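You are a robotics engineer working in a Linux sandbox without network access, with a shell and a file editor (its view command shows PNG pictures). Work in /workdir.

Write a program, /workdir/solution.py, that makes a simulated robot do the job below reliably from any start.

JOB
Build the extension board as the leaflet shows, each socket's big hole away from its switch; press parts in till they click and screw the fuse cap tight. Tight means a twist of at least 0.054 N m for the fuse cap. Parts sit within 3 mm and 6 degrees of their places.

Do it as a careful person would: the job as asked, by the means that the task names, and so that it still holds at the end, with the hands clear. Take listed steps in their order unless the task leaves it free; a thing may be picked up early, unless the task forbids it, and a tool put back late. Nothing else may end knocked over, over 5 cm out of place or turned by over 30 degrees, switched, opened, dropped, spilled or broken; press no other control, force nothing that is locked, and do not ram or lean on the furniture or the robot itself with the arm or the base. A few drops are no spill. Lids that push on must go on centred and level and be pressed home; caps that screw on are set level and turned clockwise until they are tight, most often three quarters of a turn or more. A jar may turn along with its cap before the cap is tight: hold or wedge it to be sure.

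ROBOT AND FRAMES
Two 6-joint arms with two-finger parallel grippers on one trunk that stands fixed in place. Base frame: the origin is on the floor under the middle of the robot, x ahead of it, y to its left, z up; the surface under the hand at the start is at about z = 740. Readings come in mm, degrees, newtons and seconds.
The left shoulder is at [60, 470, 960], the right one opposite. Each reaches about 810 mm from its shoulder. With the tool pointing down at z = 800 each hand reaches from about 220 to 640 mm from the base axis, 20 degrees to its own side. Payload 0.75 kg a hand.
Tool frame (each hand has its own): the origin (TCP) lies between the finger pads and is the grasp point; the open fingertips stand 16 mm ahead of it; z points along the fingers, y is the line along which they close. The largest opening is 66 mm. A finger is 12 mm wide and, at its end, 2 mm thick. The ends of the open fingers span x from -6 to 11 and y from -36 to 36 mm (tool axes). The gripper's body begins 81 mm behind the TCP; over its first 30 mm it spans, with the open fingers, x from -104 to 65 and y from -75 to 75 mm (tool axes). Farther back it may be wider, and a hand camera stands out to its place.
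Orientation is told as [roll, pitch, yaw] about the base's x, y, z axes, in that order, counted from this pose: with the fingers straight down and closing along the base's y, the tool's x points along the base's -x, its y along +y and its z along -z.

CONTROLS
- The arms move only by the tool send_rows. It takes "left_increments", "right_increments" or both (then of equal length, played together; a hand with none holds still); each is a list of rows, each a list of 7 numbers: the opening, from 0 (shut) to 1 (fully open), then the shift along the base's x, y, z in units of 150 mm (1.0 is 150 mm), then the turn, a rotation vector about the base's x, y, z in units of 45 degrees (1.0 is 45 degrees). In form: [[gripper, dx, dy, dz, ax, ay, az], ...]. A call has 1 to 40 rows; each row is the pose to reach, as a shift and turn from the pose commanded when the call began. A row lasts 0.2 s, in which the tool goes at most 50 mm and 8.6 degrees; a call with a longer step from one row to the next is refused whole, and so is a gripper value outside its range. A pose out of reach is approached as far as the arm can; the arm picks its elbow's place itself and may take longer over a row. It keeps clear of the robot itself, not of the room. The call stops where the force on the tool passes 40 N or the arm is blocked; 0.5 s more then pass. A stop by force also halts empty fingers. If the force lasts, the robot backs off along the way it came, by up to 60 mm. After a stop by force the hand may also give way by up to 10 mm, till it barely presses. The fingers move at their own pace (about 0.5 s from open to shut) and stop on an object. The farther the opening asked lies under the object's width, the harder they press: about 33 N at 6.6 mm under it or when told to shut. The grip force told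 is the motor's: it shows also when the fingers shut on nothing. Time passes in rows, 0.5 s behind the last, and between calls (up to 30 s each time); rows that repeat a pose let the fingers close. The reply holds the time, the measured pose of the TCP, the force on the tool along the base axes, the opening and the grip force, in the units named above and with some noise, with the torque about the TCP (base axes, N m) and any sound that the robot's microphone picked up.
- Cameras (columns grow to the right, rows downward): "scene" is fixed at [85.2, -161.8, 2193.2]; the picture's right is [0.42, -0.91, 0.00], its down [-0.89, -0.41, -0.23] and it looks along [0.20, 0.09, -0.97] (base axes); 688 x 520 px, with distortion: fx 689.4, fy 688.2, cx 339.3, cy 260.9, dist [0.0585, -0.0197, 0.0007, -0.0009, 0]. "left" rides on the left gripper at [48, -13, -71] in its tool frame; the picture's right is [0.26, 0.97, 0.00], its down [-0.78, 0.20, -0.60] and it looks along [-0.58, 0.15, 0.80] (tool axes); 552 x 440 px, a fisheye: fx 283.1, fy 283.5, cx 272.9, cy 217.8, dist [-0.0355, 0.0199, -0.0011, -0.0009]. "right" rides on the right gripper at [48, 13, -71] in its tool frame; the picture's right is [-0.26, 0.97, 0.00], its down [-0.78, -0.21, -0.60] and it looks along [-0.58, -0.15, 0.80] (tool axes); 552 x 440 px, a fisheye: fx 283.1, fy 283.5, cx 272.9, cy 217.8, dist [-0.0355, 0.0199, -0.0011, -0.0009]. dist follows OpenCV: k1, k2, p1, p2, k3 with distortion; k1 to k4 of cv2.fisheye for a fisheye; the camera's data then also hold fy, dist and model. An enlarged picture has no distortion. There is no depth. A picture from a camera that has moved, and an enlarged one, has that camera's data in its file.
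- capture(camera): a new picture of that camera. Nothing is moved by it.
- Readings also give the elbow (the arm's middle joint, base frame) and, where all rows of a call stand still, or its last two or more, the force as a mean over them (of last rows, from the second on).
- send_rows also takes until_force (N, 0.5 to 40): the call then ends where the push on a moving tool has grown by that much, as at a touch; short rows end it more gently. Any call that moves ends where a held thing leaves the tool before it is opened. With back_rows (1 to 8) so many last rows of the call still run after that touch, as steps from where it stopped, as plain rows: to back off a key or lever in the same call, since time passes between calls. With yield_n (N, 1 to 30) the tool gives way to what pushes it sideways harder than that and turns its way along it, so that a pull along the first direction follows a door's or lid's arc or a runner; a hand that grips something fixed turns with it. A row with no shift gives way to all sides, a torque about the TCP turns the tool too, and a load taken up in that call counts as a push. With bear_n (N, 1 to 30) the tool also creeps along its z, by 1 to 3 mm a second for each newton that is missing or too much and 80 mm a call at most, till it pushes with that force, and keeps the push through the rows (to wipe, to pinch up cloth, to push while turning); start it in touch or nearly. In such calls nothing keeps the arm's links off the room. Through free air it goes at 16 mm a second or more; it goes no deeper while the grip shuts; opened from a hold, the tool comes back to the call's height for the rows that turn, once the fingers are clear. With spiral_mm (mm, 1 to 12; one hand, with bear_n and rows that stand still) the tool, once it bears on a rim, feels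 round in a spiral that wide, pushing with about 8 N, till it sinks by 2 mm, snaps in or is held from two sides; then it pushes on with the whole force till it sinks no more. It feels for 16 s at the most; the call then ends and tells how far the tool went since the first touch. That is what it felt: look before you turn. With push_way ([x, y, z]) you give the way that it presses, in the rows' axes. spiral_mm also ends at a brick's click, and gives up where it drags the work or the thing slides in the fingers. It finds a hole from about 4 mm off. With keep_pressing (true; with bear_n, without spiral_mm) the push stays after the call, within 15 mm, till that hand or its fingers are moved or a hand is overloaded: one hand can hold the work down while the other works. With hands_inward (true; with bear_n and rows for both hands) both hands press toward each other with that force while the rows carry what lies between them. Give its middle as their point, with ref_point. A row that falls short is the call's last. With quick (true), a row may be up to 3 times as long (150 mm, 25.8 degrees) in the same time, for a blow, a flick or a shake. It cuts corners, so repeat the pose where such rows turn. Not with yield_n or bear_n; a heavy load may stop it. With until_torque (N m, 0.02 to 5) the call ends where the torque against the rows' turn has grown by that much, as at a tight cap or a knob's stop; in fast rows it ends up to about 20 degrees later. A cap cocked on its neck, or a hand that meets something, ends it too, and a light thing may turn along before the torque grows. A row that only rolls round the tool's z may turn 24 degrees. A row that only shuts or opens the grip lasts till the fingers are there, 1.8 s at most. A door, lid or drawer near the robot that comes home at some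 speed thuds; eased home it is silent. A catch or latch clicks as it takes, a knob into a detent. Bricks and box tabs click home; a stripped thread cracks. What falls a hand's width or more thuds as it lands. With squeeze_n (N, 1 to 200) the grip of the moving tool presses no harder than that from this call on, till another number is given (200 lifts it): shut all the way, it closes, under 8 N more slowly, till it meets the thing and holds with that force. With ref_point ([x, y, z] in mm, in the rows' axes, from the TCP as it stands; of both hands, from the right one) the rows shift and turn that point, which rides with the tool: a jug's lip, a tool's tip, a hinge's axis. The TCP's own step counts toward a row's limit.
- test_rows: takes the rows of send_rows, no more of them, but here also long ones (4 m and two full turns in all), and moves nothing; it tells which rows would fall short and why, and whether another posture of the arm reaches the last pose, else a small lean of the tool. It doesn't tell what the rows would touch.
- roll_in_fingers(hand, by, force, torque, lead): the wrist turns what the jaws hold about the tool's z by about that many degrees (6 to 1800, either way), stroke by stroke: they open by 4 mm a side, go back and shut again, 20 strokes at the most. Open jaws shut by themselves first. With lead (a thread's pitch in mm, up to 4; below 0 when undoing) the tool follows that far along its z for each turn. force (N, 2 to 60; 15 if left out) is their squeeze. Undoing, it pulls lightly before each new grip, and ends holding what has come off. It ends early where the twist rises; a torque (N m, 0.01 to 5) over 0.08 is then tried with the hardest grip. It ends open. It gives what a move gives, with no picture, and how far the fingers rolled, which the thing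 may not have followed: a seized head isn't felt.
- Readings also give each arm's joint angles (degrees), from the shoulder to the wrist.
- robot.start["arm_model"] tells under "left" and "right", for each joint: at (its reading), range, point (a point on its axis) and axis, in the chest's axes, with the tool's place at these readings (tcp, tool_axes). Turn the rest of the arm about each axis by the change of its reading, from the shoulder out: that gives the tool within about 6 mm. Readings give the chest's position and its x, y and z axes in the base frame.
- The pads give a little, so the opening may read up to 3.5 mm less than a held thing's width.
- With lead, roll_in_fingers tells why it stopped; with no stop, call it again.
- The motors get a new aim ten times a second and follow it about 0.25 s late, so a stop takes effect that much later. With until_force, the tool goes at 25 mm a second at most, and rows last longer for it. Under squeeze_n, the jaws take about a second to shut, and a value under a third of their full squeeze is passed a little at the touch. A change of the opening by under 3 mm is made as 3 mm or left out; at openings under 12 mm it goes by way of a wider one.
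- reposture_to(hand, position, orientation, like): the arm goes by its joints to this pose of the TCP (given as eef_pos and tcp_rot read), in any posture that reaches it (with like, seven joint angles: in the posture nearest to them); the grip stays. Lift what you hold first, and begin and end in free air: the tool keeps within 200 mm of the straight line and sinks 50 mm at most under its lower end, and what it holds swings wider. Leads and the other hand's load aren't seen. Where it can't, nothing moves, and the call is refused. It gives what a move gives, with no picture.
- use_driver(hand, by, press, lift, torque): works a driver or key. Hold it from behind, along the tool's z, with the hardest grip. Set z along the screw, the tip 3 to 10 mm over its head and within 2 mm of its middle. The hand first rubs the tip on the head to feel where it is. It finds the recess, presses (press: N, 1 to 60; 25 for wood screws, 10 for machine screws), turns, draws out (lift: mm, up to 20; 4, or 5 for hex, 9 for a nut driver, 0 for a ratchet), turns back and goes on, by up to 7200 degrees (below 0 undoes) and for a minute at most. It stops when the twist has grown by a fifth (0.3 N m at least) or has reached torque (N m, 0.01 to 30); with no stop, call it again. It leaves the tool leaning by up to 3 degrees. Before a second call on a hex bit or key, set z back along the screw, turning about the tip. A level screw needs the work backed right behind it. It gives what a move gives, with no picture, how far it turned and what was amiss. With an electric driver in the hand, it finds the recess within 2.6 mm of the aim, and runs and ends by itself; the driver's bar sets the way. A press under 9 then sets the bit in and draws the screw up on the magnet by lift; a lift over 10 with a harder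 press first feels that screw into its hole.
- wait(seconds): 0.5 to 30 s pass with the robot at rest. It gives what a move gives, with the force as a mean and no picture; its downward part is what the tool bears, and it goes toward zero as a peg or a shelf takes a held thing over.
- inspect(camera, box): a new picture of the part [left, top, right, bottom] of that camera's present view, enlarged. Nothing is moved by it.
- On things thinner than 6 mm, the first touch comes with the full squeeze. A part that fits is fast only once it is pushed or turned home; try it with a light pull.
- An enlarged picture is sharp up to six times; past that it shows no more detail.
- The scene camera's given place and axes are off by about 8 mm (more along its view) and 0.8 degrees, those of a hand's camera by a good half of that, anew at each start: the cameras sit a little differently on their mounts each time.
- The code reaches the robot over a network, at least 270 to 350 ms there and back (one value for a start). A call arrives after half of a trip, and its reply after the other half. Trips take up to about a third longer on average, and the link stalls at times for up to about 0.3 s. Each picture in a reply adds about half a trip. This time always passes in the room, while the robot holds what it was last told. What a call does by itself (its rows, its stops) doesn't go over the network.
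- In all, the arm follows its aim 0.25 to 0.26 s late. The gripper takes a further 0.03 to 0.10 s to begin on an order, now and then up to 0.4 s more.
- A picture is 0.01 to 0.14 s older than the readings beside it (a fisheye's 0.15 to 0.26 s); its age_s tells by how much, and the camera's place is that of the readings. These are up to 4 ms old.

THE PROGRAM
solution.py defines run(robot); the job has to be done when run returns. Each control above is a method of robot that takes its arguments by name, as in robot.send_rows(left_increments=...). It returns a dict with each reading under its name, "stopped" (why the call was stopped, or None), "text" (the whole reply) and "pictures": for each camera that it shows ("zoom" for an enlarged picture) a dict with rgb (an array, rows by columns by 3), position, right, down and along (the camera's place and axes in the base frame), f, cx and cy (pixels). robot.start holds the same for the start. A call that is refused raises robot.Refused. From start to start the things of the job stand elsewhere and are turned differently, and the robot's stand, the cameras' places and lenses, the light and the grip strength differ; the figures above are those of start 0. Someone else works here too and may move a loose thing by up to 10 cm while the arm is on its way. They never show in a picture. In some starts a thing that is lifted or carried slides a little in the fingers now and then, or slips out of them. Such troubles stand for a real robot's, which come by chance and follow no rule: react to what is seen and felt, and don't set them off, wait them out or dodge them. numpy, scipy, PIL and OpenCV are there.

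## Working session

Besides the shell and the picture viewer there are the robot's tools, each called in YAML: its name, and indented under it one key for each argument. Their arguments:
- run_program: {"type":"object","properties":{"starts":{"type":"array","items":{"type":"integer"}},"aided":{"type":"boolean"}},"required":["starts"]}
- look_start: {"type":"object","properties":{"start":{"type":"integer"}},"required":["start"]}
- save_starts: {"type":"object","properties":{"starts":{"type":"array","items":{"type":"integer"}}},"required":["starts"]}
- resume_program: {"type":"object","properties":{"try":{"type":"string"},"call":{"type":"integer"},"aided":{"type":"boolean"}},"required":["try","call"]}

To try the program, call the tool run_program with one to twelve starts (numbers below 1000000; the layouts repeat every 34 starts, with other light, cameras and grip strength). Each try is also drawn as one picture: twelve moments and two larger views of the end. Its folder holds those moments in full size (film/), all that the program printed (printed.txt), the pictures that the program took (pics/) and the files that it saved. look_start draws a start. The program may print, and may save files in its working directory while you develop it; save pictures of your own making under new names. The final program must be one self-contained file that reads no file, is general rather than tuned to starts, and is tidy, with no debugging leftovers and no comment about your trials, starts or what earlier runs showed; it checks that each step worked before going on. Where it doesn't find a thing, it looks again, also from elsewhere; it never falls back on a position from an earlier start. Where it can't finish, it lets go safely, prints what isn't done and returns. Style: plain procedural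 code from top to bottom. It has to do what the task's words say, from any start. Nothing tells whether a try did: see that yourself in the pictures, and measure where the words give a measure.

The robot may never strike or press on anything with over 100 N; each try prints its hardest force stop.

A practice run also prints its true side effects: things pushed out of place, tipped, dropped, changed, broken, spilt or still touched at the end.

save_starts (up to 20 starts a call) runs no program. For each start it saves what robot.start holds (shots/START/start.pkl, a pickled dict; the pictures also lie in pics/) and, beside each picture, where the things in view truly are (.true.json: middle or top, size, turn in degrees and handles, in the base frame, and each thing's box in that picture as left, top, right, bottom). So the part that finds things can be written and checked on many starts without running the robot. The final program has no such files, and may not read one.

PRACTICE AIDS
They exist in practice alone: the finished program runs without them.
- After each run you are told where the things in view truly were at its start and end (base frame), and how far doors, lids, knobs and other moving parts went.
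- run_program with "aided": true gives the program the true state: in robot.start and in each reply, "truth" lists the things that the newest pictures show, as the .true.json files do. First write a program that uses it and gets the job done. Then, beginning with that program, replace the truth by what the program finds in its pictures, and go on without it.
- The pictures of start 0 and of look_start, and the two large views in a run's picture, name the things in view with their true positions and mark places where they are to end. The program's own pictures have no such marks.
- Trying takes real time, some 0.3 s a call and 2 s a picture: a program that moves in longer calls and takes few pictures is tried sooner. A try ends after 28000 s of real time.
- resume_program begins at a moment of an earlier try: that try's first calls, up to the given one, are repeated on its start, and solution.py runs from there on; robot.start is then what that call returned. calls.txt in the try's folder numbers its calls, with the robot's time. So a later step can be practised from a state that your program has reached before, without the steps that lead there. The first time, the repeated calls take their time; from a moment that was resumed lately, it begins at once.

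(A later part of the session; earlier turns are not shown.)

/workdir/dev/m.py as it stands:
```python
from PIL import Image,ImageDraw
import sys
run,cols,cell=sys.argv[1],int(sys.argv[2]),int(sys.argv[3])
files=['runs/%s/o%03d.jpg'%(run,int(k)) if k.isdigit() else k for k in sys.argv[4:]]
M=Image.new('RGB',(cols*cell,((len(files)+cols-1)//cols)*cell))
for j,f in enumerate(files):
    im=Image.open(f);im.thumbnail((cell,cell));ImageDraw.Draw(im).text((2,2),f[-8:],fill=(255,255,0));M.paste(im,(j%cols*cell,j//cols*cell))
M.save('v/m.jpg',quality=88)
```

```bash
cd /workdir; cat src/65_planning.py src/75_handling.py
```

```text
# ---------------------------------------------------------------- choosing grasps
# A part that no hand can take straight to its place is put down on the way, as often as it takes.

# Ways to hold each kind: the part's axis along which the fingers close, the width, the point between
# the pads, how low and how far to the side of it a fingertip may go, the most tilt, and a cost.
# The cover is held by its upper half, since the sockets come up into its windows under the fingertips.
CLOSINGS = {"x": rz(90), "y": np.eye(3), "z": rx(90), "-y": rx(180)}
GRIPS = {
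    **{name: [("y", 7.7, (x, 0, z), 5, 99, 45, abs(x) / 25 + (z > 11) * 2)
              for x in (0, -26, 26, -52, 52) for z in (11, 16)]
       + [(line, width, (x, 0, z), low, 99, 30, abs(x) / 100) for x in (-40, 40, -66, 66)
          for line, width, z, low in (("z", 15.3, 7.7, 2.5), ("-y", 12, 2, 7))] for name in RAIL_PLACES},
    "surge guard": [("y", 40, (0, 0, 11), 3.5, 9, 110, 0), ("x", 24, (0, 0, 11), 3.5, 17, 110, 0)],
    "frame": [("y", 20.5, (-4, -6.75, 8.5), 6, 99, 10, 0), ("y", 59.5, (-4, -26.25, 8.5), 3.5, 99, 35, 3.5)]
    + [("x", 15, (x, 16, 8.5), 6, 99, 35, 2) for x in (-30, 22)],
    "charger": [("y", 45, (0, 0, 24), 4.5, 8, 180, 0), ("x", 22, (0, 0, 24), 4.5, 19, 180, 0.5),
                ("z", 28, (0, 0, 14), 99, 6, 135, 2)],
    "socket": [("y", 45, (0, 0, 24), 4.5, 19, 180, 0), ("x", 44, (0, 0, 24), 4.5, 19, 180, 0)],
    "switch": [("y", 30, (0, 0, 24), 4.5, 8, 180, 0), ("x", 22, (0, 0, 24), 4.5, 12, 180, 0),
               ("z", 29, (0, 0, 14.5), 99, 6, 135, 2)],
    "holder": [("y", 19.6, (0, 0, 24), 4.5, 7, 120, 0), ("z", 36, (0, 0, 18), 99, 5, 135, 3)],
    "lamp": [("y", 14, (0, 0, 24.5), 5, 4.7, 180, 0), ("z", 30, (0, 0, 15), 99, 4, 135, 3)],
    "cover": [("y", 56.8, (-4, -27.6, 8), 3.3, 99, 35, 0), ("y", 15.1, (-4, -6.75, 8), 3.3, 99, 20, 1)]
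    + [("x", 6.6, (x, 14, 8), 3.3, 99, 35, 3) for x in (-30, 22)],
    "fuse": [("y", 6, (0, 0, 26), 7, 1.8, 110, 0)],
    "cap": [("y", 22.3, (0, 0, 14), 7, 9, 180, 0)],
}

# How far the tool should lean on a part that is put in, with the camera higher and lower, and the cost of leaning
# farther: the camera has to see a round part's foot, the cover must not pivot in the fingers, and the wrist has to
# turn the cap about its axis.
LEANS = {"holder": (-16, 16, 12), "lamp": (-16, 16, 12), "cover": (-11, 11, 8), "fuse": (-11, 41, 12),
         "cap": (-1, 1, np.inf)}


def grasps_of(kind):
    """Poses of the tool in the part's frame, with each one's width and cost."""
    poses, widths, costs = [], [], []
    for line, width, point, low, side, most, cost in GRIPS[kind]:
        for tilt in np.arange(-most, most + 1, 5):
            for flip in (0, 180) if line != "z" or abs(tilt) >= 45 or kind in RAIL_PLACES else ():
                R = ry(tilt) @ rz(flip) @ DOWN
                T = pose(R, -R @ (0 if kind == "cap" else 2.0, 0, 9))
                tips = apply(T, TIP_POINTS[TIP_POINTS[:, 2] > 7])
                way = -np.sign(tilt) * (20 < abs(tilt) < 160)
                high = 99 if line == "z" else bounds(kind)[1][2] - point[2] - 1.5
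                lift = max(-low - tips[:, 2].min(), 0) if abs(tilt) < 115 else min(high - tips[:, 2].max(), 0)
                T = shifted(T, (-way * max((way * tips[:, 0]).max() - side, 0), 0, lift))
                poses.append(pose(CLOSINGS[line], point) @ T)
                widths.append(width)
                costs.append(cost)
    return {"poses": np.array(poses), "widths": np.array(widths), "costs": np.array(costs)}


GRASPS = {kind: grasps_of(kind) for kind in GRIPS}


def equivalents(kind, T):
    """The poses of a part that can't be told from this one."""
    if kind in ROUND and abs(T[2, 2]) > 0.7:
        return T @ pose(rz(np.arange(0, 360, 15)))
    if kind in ROUND:
        return pose(rz(heading(T[:3, 2])) @ ry(np.arccos(T[2, 2]) / DEG), T[:3, 3])[None]
    return T @ pose(rz([0] if kind in ("socket", "frame", "cover") else [0, 180]))


def tool_costs(arm, maps, tools, openings, inserting=False):
    """The cost of coming down to each of these poses of the tool; infinite where the hand can't."""
    costs = np.full(len(tools), np.inf)
    index = np.flatnonzero(tools[:, 2, 2] < -np.cos(58 * DEG))
    q = joints_for(arm, tools[index])
    index, q = index[leeway(q) > 2], q[leeway(q) > 2]
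    above = joints_for(arm, raised(tools[index], HOVER))
    room = np.minimum(leeway(q), leeway(above))
    fine = (room > 2) & (np.abs(above - q).max(1) < 30)
    index, q, room = index[fine], q[fine], room[fine]
    tilt = np.arccos(np.minimum(-tools[index, 2, 2], 1)) / DEG
    costs[index] = (tilt / 35) ** 2 + np.maximum(1 - room / 12, 0) ** 2 * 3 + np.maximum(1 - q[:, 4] / 35, 0) * 4
    if inserting:
        eye = apply(tools[index], arm["camera"][None, :3, 3])[:, 0] - tools[index, :3, 3]
        costs[index] += np.maximum(0.65 - eye[:, 2] / np.linalg.norm(eye, axis=1), 0) * 12
        costs[index] += np.maximum(tilt - 35, 0) / 4
    for opening in np.unique(openings):
        some = index[openings[index] == opening]
        points = np.vstack([opened(ROOT_POINTS, opening), BODY_POINTS])
        tips = clearances(maps[:2], tools[some], opened(TIP_POINTS, opening))
        body = clearances(maps[1:], tools[some], points)
        close = tools[some, 0, 3] < 360
        for margin, cost in ((7, 2), (0, np.inf)):
            costs[some[close][near_stand(arm, q[openings[index] == opening][close], points, margin)]] += cost
        costs[some] += np.where((tips[0] < 1) | (body[0] < 4), np.inf,
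                                1.5 * (tips[1] < 1) + 3 * np.clip(1 - body[1] / 15, 0, 1))
    return costs


def options(world, maps, kind, poses, spare, inserting=False):
    """For each of these poses, the cost of each grasp of each hand, and the equivalent pose that has it."""
    openings, least, chosen = np.minimum(GRASPS[kind]["widths"] + 2 * spare, FULL_OPENING), [], []
    for T in poses:
        variants = equivalents(kind, T)
        tools = (variants[:, None] @ GRASPS[kind]["poses"]).reshape(-1, 4, 4)
        costs = [tool_costs(arm, maps, tools, np.resize(openings, len(tools)), inserting)
                 for arm in world["arms"].values()]
        costs = np.hstack(np.reshape(costs, (2, len(variants), -1)))
        least.append(costs.min(0))
        chosen.append(variants[costs.argmin(0)])
    return np.reshape(least, (-1, 2 * len(openings))), chosen


def usual_rests(kind):
    return [resting(kind, rest) for rest in RESTS[kind][:2 if kind in ("switch", "charger", "holder", "lamp") else 1]]


def stopovers(world, maps, kind, count, rests):
    """Free poses on the table at which a part could be put down, in these ways of resting."""
    rng, rests = np.random.default_rng(world["moves"]), np.array(rests)
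    spots = rng.uniform((230, -350, TABLE), (620, 480, TABLE), (40000, 3))
    spots[::2] = rng.uniform((230, -130, TABLE), (480, 130, TABLE), (20000, 3))
    poses = pose(rz(rng.uniform(0, 360, len(spots))), spots)
    poses = poses @ rests[rng.integers(len(rests), size=len(spots))]
    blocked = np.where((maps[2] > TABLE + 1) | ~world["table"], 1e4, 0).astype(np.float32)
    poses = poses[clearances([blocked], poses, apply(np.eye(4), [middle(kind)]))[0] > 0]
    return poses[clearances([blocked], poses, body_points(kind, 16))[0] > 0][:count]


def plan_move(world, thing, goal):
    """The next move of a part on its way to the goal; None if there is no way."""
    kind, maps = thing["kind"], relief(world, [thing])
    grasps = GRASPS[kind]
    extra = np.tile(grasps["costs"], 2)
    (start,), (starts,) = options(world, maps, kind, [thing["pose"]], 5)
    (end,), (ends,) = options(world, maps, kind, [goal], 2.5, inserting=True)
    lean = np.tile(heading(-grasps["poses"][:, 2, [2, 0]]), 2)
    least, most, penalty = LEANS.get(kind, (0, 0, 0))
    end = end + np.where((least <= lean) & (lean <= most), 0, penalty)
    tilted = tilted_poses(kind, corners_of(kind)) @ grasps["poses"][:, None, None]
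    for arm, costs, seats in zip(world["arms"].values(), end.reshape(2, -1), ends.reshape(2, -1, 1, 1, 4, 4)):
        room = leeway(joints_for(arm, seats @ tilted)).min(2)
        costs += np.clip(10 - room.max(1), 0, 12) + (room < 6).mean(1) * 2
    total, target, final = start + end + extra + 20 * (kind in ROUND and thing.get("propped", 0)), ends, True
    if total.min() > 5:
        rests = usual_rests(kind)
        if min(rest_error(kind, rest, thing["pose"]) for rest in rests) > 0.7 and not thing.get("block"):
            rests = [resting(kind, rest) for rest in RESTS[kind]]
        poses = stopovers(world, maps, kind, 150 if kind in ROUND else 400, rests)
        costs, variants = options(world, maps, kind, poses, 5)
        rest_of_way = (costs + end + extra).min(1)
        for _ in range(3):
            if len(poses) and (costs + start + rest_of_way[:, None]).min() > 8:
                onward = (costs + extra + rest_of_way[:, None]).min(0) + 4
                rest_of_way = np.minimum(rest_of_way, (costs + onward).min(1))
        detours = costs + start + extra + rest_of_way[:, None] + 3.5
        if len(poses) and detours.min() < total.min():
            best = detours.min(1).argmin()
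            total, target, final = detours[best], variants[best], False
    best = total.argmin()
    if not np.isfinite(total[best]):
        return None
    hand, number = divmod(best, len(grasps["poses"]))
    return {"thing": thing, "arm": world["arms"][HANDS[hand]], "grasp": grasps["poses"][number], "final": final,
            "width": grasps["widths"][number], "opening": min(grasps["widths"][number] + 10, FULL_OPENING),
            "from": starts[best], "to": target[best], "cost": total[best]}


def rolled_over(move):
    """True if the move takes a rail other than by its back."""
    return move["thing"]["kind"] in RAIL_PLACES and move["grasp"][2, 2] > -0.55


def plan_haul(world, thing):
    """A move that only brings a part nearer, or None. The fingers may come askew: it turns as they shut."""
    kind, T, maps = thing["kind"], thing["pose"], relief(world)
    square = (equivalents(kind, T)[:, None] @ GRASPS[kind]["poses"]).reshape(-1, 4, 4)
    widths, extra = (np.resize(GRASPS[kind][key], len(square)) for key in ("widths", "costs"))
    most_yaw = np.where(np.abs(square[:, :3, 1] @ T[:3, 2]) > 0.5, 9, 45) if kind in ROUND else 27
    tips, move = pose(p=apply(square, [(2, 0, 14)])[:, 0]), {"cost": np.inf}
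    for roll, yaw, spare in itertools.product((0, 10, -10, 20, -20, 30, -30), range(-45, 46, 9), (3, 6, 10)):
        askew = abs(roll) / 6 + np.where(abs(yaw) > most_yaw, np.inf, 2.5 * abs(yaw) / most_yaw) + spare / 10
        if askew.min() > move["cost"]:
            continue
        rolled = Rotation.from_rotvec(np.cross(square[:, :3, 1], UP) * roll * DEG).as_matrix()
        tools, swing = tips @ pose(rolled) @ inv(tips) @ square, tips @ pose(rz(yaw)) @ inv(tips)
        openings = np.minimum(widths / np.cos(roll * DEG) / np.cos(yaw * DEG) + 2 * spare, FULL_OPENING)
        lowest = apply(tools, TIP_POINTS)[..., 2].min(1) - np.abs(tools[:, 2, 1]) * openings / 2
        tools = raised(tools, np.clip(TABLE + 1.5 - lowest, 0, 3.5 if kind in ROUND else 5))
        for arm in world["arms"].values():
            costs = tool_costs(arm, maps, swing @ tools, openings) + extra / 2 + askew
            best = costs.argmin()
            if costs[best] < move["cost"]:
                move = {"thing": thing, "arm": arm, "grasp": inv(T) @ tools[best], "from": swing[best] @ T,
                        "final": False, "width": widths[best], "opening": openings[best], "cost": costs[best]}
    if np.isfinite(move["cost"]) and rolled_over(move):
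        return {**move, "to": T}
    maps = relief(finished(world), [thing])
    as_it_lies = [shifted(T, -np.r_[centre_of(thing)[:2], TABLE])]
    rests = usual_rests(kind) if thing.get("block") or thing.get("propped") else as_it_lies
    spots = stopovers(world, maps, kind, 300, rests)
    if not np.isfinite(move["cost"]) or not len(spots):
        return None
    costs = tool_costs(move["arm"], maps, raised(spots, 2) @ move["grasp"], np.full(len(spots), move["width"] + 14))
    costs += options(world, maps, kind, spots, 5)[0].min(1)
    return {**move, "to": spots[costs.argmin()]} if np.isfinite(costs.min()) else None


def plan_hand_over(world, giver):
    """The other hand's move to take a rail in mid air. Both hands lean outward, at right angles to each other."""
    thing, maps = giver["held"], relief(world)
    taker, grasps = next(arm for arm in world["arms"].values() if arm is not giver), GRASPS[thing["kind"]]
    held, ways = inv(giver["in hand"]), grasps["poses"][:, :3, 2]
    apart = np.abs(apply(grasps["poses"], [0 * UP, -130 * UP]) - apply(held, [0 * UP, -130 * UP]))[..., 0].min(1)
    fine = np.flatnonzero((apart > 75) & (np.abs(ways[:, 0]) < 0.37) & (np.abs(held[2, 2] - ways[:, 2] - 1) < 0.5))
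    poses = np.array([at(x, y, TABLE + 150, yaw) @ pose(rx(roll)) for x, y, yaw, roll in itertools.product(
        (300, 360, 420), (-60, 0, 60), range(0, 360, 20), range(45, 360, 90))])
    costs = grasps["costs"][fine]
    for arm, holds in ((giver, held[None]), (taker, grasps["poses"][fine])):
        tools = (poses[:, None] @ holds).reshape(-1, 4, 4)
        cost = sum(tool_costs(arm, maps, tools @ pose(p=-back * UP), np.full(len(tools), 40))
                   for back in (0, HANDS_APART))
        costs = costs + (cost + 10 * tools[:, 1, 2] * np.sign(SHOULDERS[arm["hand"]][1])).reshape(len(poses), -1)
    if not np.isfinite(costs.min()):
        raise Setback(f"the hands can't pass the {thing['kind']} on")
    best, number = np.unravel_index(costs.argmin(), costs.shape)
    return {"thing": thing, "arm": taker, "grasp": grasps["poses"][fine[number]], "final": False,
            "width": grasps["widths"][fine[number]], "from": poses[best], "cost": costs.min()}


def next_move(world, things, goal=None):
    """The best move of any of these parts: on its way to the goal if that can be, else nearer; or None."""
    plans = [lambda room, thing: plan_move(room, thing, goal)] * (goal is not None) + [plan_haul]
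    world["moves"] += 1
    for plan, room in itertools.product(plans, (world, {**world, "margins": TIGHT_MARGINS})):
        moves = list(filter(None, (plan(room, thing) for thing in things)))
        if moves:
            return min(moves, key=lambda move: move["cost"])
    return None


def finished(world, before="fuse"):
    """The world with the board built up to the parts of one kind."""
    last = max(number for number, (kind, _) in enumerate(STEPS) if kind == before)
    built = [{"kind": kind, "pose": world["board"]["pose"] @ place, "state": "seated"} for kind, place in STEPS[:last]]
    return {**world, "things": world["things"] + built}


# ---------------------------------------------------------------- looking closely, picking up, putting down

def neighbours(world, thing, reach=200):
    return [(MODELS[other["kind"]], other["pose"]) for other in world["things"]
            if other is not thing and other["kind"] != "fuse" and other["state"] in STANDING
            and norm(centre_of(other) - centre_of(thing)) < reach]


def about(T, point, shift, turn, axes=np.eye(3)):
    """Covariance of the pose T from doubts that are told at a point and in axes of their own."""
    L = lever(T[:3, 3] - point) @ np.kron(np.eye(2), axes)
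    return L @ spread(shift, turn) @ L.T


def right_way_round(picture, T):
    """The cap's ends have the same outline. The one that faces the camera is its mouth if its middle is darker."""
    height, sight = bounds("cap")[1][2], picture["pose"][:3, 3] - apply(T, middle("cap"))
    flipped = T @ pose(ry(180), UP * height)
    top_first, mouth_first = (T, flipped) if T[:3, 2] @ sight > 0 else (flipped, T)
    if angle_between(top_first[:3, 2], sight) > 68:
        return T
    rings = project(picture, apply(top_first, [level(circle(diameter), height) for diameter in (6, 17)]))[0]
    bore, rim = np.median(sample(picture["smooth"], rings), (1, 2))
    trace("bore", round(bore / rim, 2))
    return mouth_first if bore < 0.8 * rim else top_first


def ways_up(kind, T, propped):
    """Groups of guesses at how a part lies, to be tried in turn: a rail may also have rolled over."""
    if kind not in RAIL_PLACES:
        return [lookalikes(kind, T)]
    centre, rolls = pose(p=middle(kind)), np.arange(0, 360, 30) if propped else np.array([0, 100.3, -100.3, 180])
    guesses = T @ centre @ pose(rx(rolls - heading(T[2, [2, 1]]))) @ inv(centre)
    if not propped:
        heights = apply(np.array([T, *guesses]), MODELS[kind]["points"])[..., 2].min(1)
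        guesses = raised(guesses, heights[0] - heights[1:])
    return guesses[:1], guesses[1:]


def look_at(world, arm, thing):
    """The pose of a loose thing as this hand sees it, or None. The fuse's block stands for the fuse."""
    if thing.get("block"):
        seen = look_at(world, arm, thing["block"])
        thing["block"].update({"state": "gone"} if seen is None else {"pose": seen})
        return None if seen is None else seen @ FUSE_IN_BLOCK
    kind, T = thing["kind"], thing["pose"]
    picture = hand_picture(world, arm, surroundings(kind, T, 20))
    others = [fingers(arm), *neighbours(world, thing)]
    size, propped = np.ptp(bounds(kind), axis=0), thing.get("propped")
    depth, swings = 1.5, (0.6, 0.6, min(7, 360 / size.max()))
    if propped:
        depth, swings = 4 if kind in LONG else 1.5, np.minimum(7, 360 / np.maximum(np.roll(size, 1), np.roll(size, 2)))

    def best_fit(guesses, doubt):
        fits = [locate(picture, MODELS[kind], guess, about(guess, apply(guess, middle(kind)), (doubt, doubt, depth),
                                                           swings, rz(heading(guess[:3, 0]))), others)
                for guess in guesses]
        fits = borne(relief(world, [thing])[0], kind, fits) if propped else fits
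        return next(iter(sifted(picture, MODELS[kind], fits, others)), None)

    for guesses in ways_up(kind, T, propped):
        fit = best_fit(guesses, 6)
        if fit and kind in LONG and not propped and (norm(twist_to(T, fit["pose"])[:3]) > 8 or fit["score"] < 0.75):
            along = best_fit([fit["pose"] @ at(x, 0, 0) for x in range(-104, 105, 13)], 4)
            fit = along if along and along["merit"] > fit["merit"] + 0.08 else fit
        if fit and fit["score"] > 0.52:
            break
    trace("look", kind, fit and round(fit["score"], 2), fit and twist_to(T, fit["pose"]), picture=picture, fits=[fit])
    enough = 0.66 if kind in RAIL_PLACES else 0.5 if kind in ("frame", "lamp", "cap") else 0.58
    enough -= 0.15 * thing.get("proven", 0)
    if not fit or fit["score"] < enough:
        return None
    return right_way_round(picture, fit["pose"]) if kind == "cap" else fit["pose"]


def look_in_hand(arm, picture, others=()):
    """Finds how the part lies between the fingers: as before, as it was taken, or else after a slide."""
    kind, tool, others = arm["held"]["kind"], tool_pose(arm), [fingers(arm), *others]
    edges = model_edges(picture, MODELS[kind], held_pose(arm), others)
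    fits = [(edges and judge(picture, edges, held_pose(arm)), 0.07)]
    for T, shift, swing, bonus in ((tool @ inv(arm["grasp"]), 1.1, 1, 0), (held_pose(arm), 4, 6, -0.06)):
        covariance = about(T, apply(tool, (2, 0, 11)), (shift, 0.8, shift), (0.7, swing, 0.7), tool[:3, :3])
        fits.append((locate(picture, MODELS[kind], T, covariance, others, good=0.9), bonus))
    enough = max([50] + [0.7 * len(fit["matched"]) for fit, _ in fits if fit])
    merits = [fit["score"] * min(1, len(fit["matched"]) / enough) + bonus if fit else 0 for fit, bonus in fits]
    fit = fits[np.argmax(merits)][0]
    trace("in hand", kind, np.array(merits), fit and twist_to(inv(arm["grasp"]), inv(tool) @ fit["pose"]), picture=picture, fits=[fit])
    if max(merits) > 0.6:
        arm["in hand"] = inv(tool) @ fit["pose"]
    return max(merits) > 0.5


def shut_on(world, move, lying):
    """Shuts the fingers on a part that has this pose, and notes how they hold it."""
    arm, thing, T = move["arm"], move["thing"], lying @ move["grasp"]
    set_grip(world, arm, 0, squeeze_n=200)
    trace("shut", arm["opening"], move["width"], twist_to(T, tool_pose(arm)), arm["force"])
    if not -4 < arm["opening"] - move["width"] < (4 if move["final"] else 9):
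        set_grip(world, arm, max(arm["opening"], move["width"]) + 8)
        if thing.get("block"):
            thing["state"] = "dropped"
        raise Setback(f"the fingers haven't shut on the {thing['kind']}")
    grasp = move["grasp"] @ nudged(np.eye(4), twist_to(np.eye(4), inv(T) @ tool_pose(arm)) * (1, 0, 1, 0, 1, 0))
    arm.update({"held": thing, "grasp": grasp, "in hand": inv(grasp), "held width": arm["opening"],
                "taken from": lying})
    thing.update(state="held", block=None, propped=False, proven=False)


def pick_up(world, move, seen):
    arm, kind = move["arm"], move["thing"]["kind"]
    lying = seen @ inv(move["thing"]["pose"]) @ move["from"]
    T = lying @ move["grasp"]
    arrive(world, arm, raised(T, 18), np.array([(0, 0, 12)]), 1.0)
    if kind == "cover":
        glide(world, arm, raised(T, 3), 4)
        sink(world, arm, T, FINGERTIP)
    else:
        glide(world, arm, T, 4)
    trace("at grasp", twist_to(T, tool_pose(arm)), arm["force"])
    if tool_pose(arm)[2, 3] - T[2, 3] > (2.5 if kind == "cover" else 4):
        raise Setback(f"the fingers don't get down round the {kind}")
    shut_on(world, move, lying)
    glide(world, arm, raised(T, HOVER))
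    look_in_hand(arm, hand_picture(world, arm, surroundings(kind, held_pose(arm), 8), 1000))


def hand_over(world, giver):
    """Passes a rail that has rolled over to the other hand, which takes it a quarter turn nearer to its back."""
    move = plan_hand_over(world, giver)
    taker, back = move["arm"], pose(p=-HANDS_APART * UP)
    travel(world, giver, joints_for(giver, move["from"] @ inv(giver["in hand"])))
    look_in_hand(giver, hand_picture(world, giver, surroundings(move["thing"]["kind"], held_pose(giver), 10)))
    lying, taker["grip"] = held_pose(giver), move["width"] + 22
    T = lying @ move["grasp"]
    travel(world, taker, joints_for(taker, T @ back))
    try:
        glide(world, taker, T @ pose(p=-25 * UP))
        arrive(world, taker, T @ pose(p=-25 * UP), np.array([(0, 0, 12)]), 1.0)
        glide(world, taker, T, 4)
        shut_on(world, move, lying)
        let_go(world, giver, 11)
    finally:
        empty = taker if giver["held"] else giver
        glide(world, empty, true_pose(empty, empty["target"]) @ back)
        travel(world, empty, PARKED[empty["hand"]])
    if rolled_over(move):
        hand_over(world, taker)
    else:
        put_aside(world, taker)


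def let_go(world, arm, spare):
    arm["held"] = None
    set_grip(world, arm, arm["opening"] + 2 * spare + 2)


def put_down(world, arm, target):
    thing = arm["held"]
    travel(world, arm, joints_for(arm, raised(target @ inv(arm["in hand"]), HOVER)))
    look_in_hand(arm, hand_picture(world, arm, surroundings(thing["kind"], held_pose(arm), 10)))
    T = target @ inv(arm["in hand"])
    glide(world, arm, raised(T, 8))
    glide(world, arm, raised(T, -2), 3)
    trace("put down", twist_to(T, tool_pose(arm)), arm["force"])
    relax(world, arm)
    thing.update(state="loose", pose=target)
    let_go(world, arm, 5)
    rise(world, arm)


def put_aside(world, arm):
    """Puts the held part down wherever the hand can do that best, or else where it was taken from."""
    thing, maps = arm["held"], relief(world)
    poses = [T for spot in stopovers(world, maps, thing["kind"], 300, usual_rests(thing["kind"]))
             for T in equivalents(thing["kind"], spot)]
    poses = np.array([arm["taken from"], *poses])
    costs = tool_costs(arm, maps, poses @ inv(arm["in hand"]), np.full(len(poses), arm["opening"] + 12))
    costs[0] += 2.5
    put_down(world, arm, poses[(costs + 3 * (poses[:, 2, 2] < 0.9)).argmin()])


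def reach_for(world, move):
    """Picks a part up as planned; False if it lies so differently that the move has to be planned anew."""
    arm, thing = move["arm"], move["thing"]
    trace("plan", thing["kind"], arm["hand"], move["final"], round(move["cost"], 1), move["width"], round(move["opening"]), move["from"][:3, 3], move["to"][:3, 3], "tilts", [round(angle_between(-(move[end] @ move["grasp"])[:3, 2], UP)) for end in ("from", "to")])
    park(world, but=arm)
    arm["grip"] = move["opening"]
    travel(world, arm, joints_for(arm, raised(move["from"] @ move["grasp"], HOVER)))
    seen = look_at(world, arm, thing)
    if seen is None:
        thing["state"] = "loose" if thing.get("block") else "dropped" if thing.get("proven") else "gone"
        raise Setback(f"the {thing['kind']} isn't where it was")
    change = twist_to(thing["pose"], seen)
    if norm(change[3:]) > 25 or norm(change[:3]) > 12:
        thing["pose"] = seen
        return False
    pick_up(world, move, seen)
    return True


def fetch(world, kind, goal):
    """Gets a part of this kind into a hand that can bring it to the goal; gives its last move."""
    things = things_of(world, kind)
    if not things:
        raise Setback(f"no {kind} is to be found")
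    things = [thing for thing in things if thing.get("propped")] or things
    for _ in range(8):
        move = next_move(world, things, goal)
        things = [move["thing"]] if move else things
        for thing in things:
            thing["doubted"] = True
        if move is None:
            raise Setback(f"no hand can get at the {kind}")
        if reach_for(world, move):
            if move["final"]:
                return move
            if rolled_over(move):
                hand_over(world, move["arm"])
            else:
                put_down(world, move["arm"], move["to"])
    raise Setback(f"the {kind} doesn't come into a good grip")


def bring_nearer(world):
    """Moves the parts that the board would shut off as it grows."""
    for thing in [thing for thing in world["things"] if thing["kind"] in GRIPS and not thing.get("block")]:
        for _ in range(2):
            later = relief(finished(world, thing["kind"]), [thing])
            if thing["kind"] in LONG or options(world, later, thing["kind"], [thing["pose"]], 5)[0].min() < 5.5:
                break
            move = next_move(world, [thing])
            if move and reach_for(world, move):
                put_down(world, move["arm"], move["to"])
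```

```bash
cd /workdir; python3 dev/m.py 079_start93 3 520 195 196 197 200 203 207 && cp v/m.jpg v/m1.jpg; python3 dev/m.py 079_start102 4 400 52 53 54 55 56 57 58 63 && cp v/m.jpg v/m2.jpg;  python3 dev/m.py 079_start101 4 400 256 258 263 265 270 281 283 285 286 287 288 289 && cp v/m.jpg v/m3.jpg
```

```text
(no output)
```

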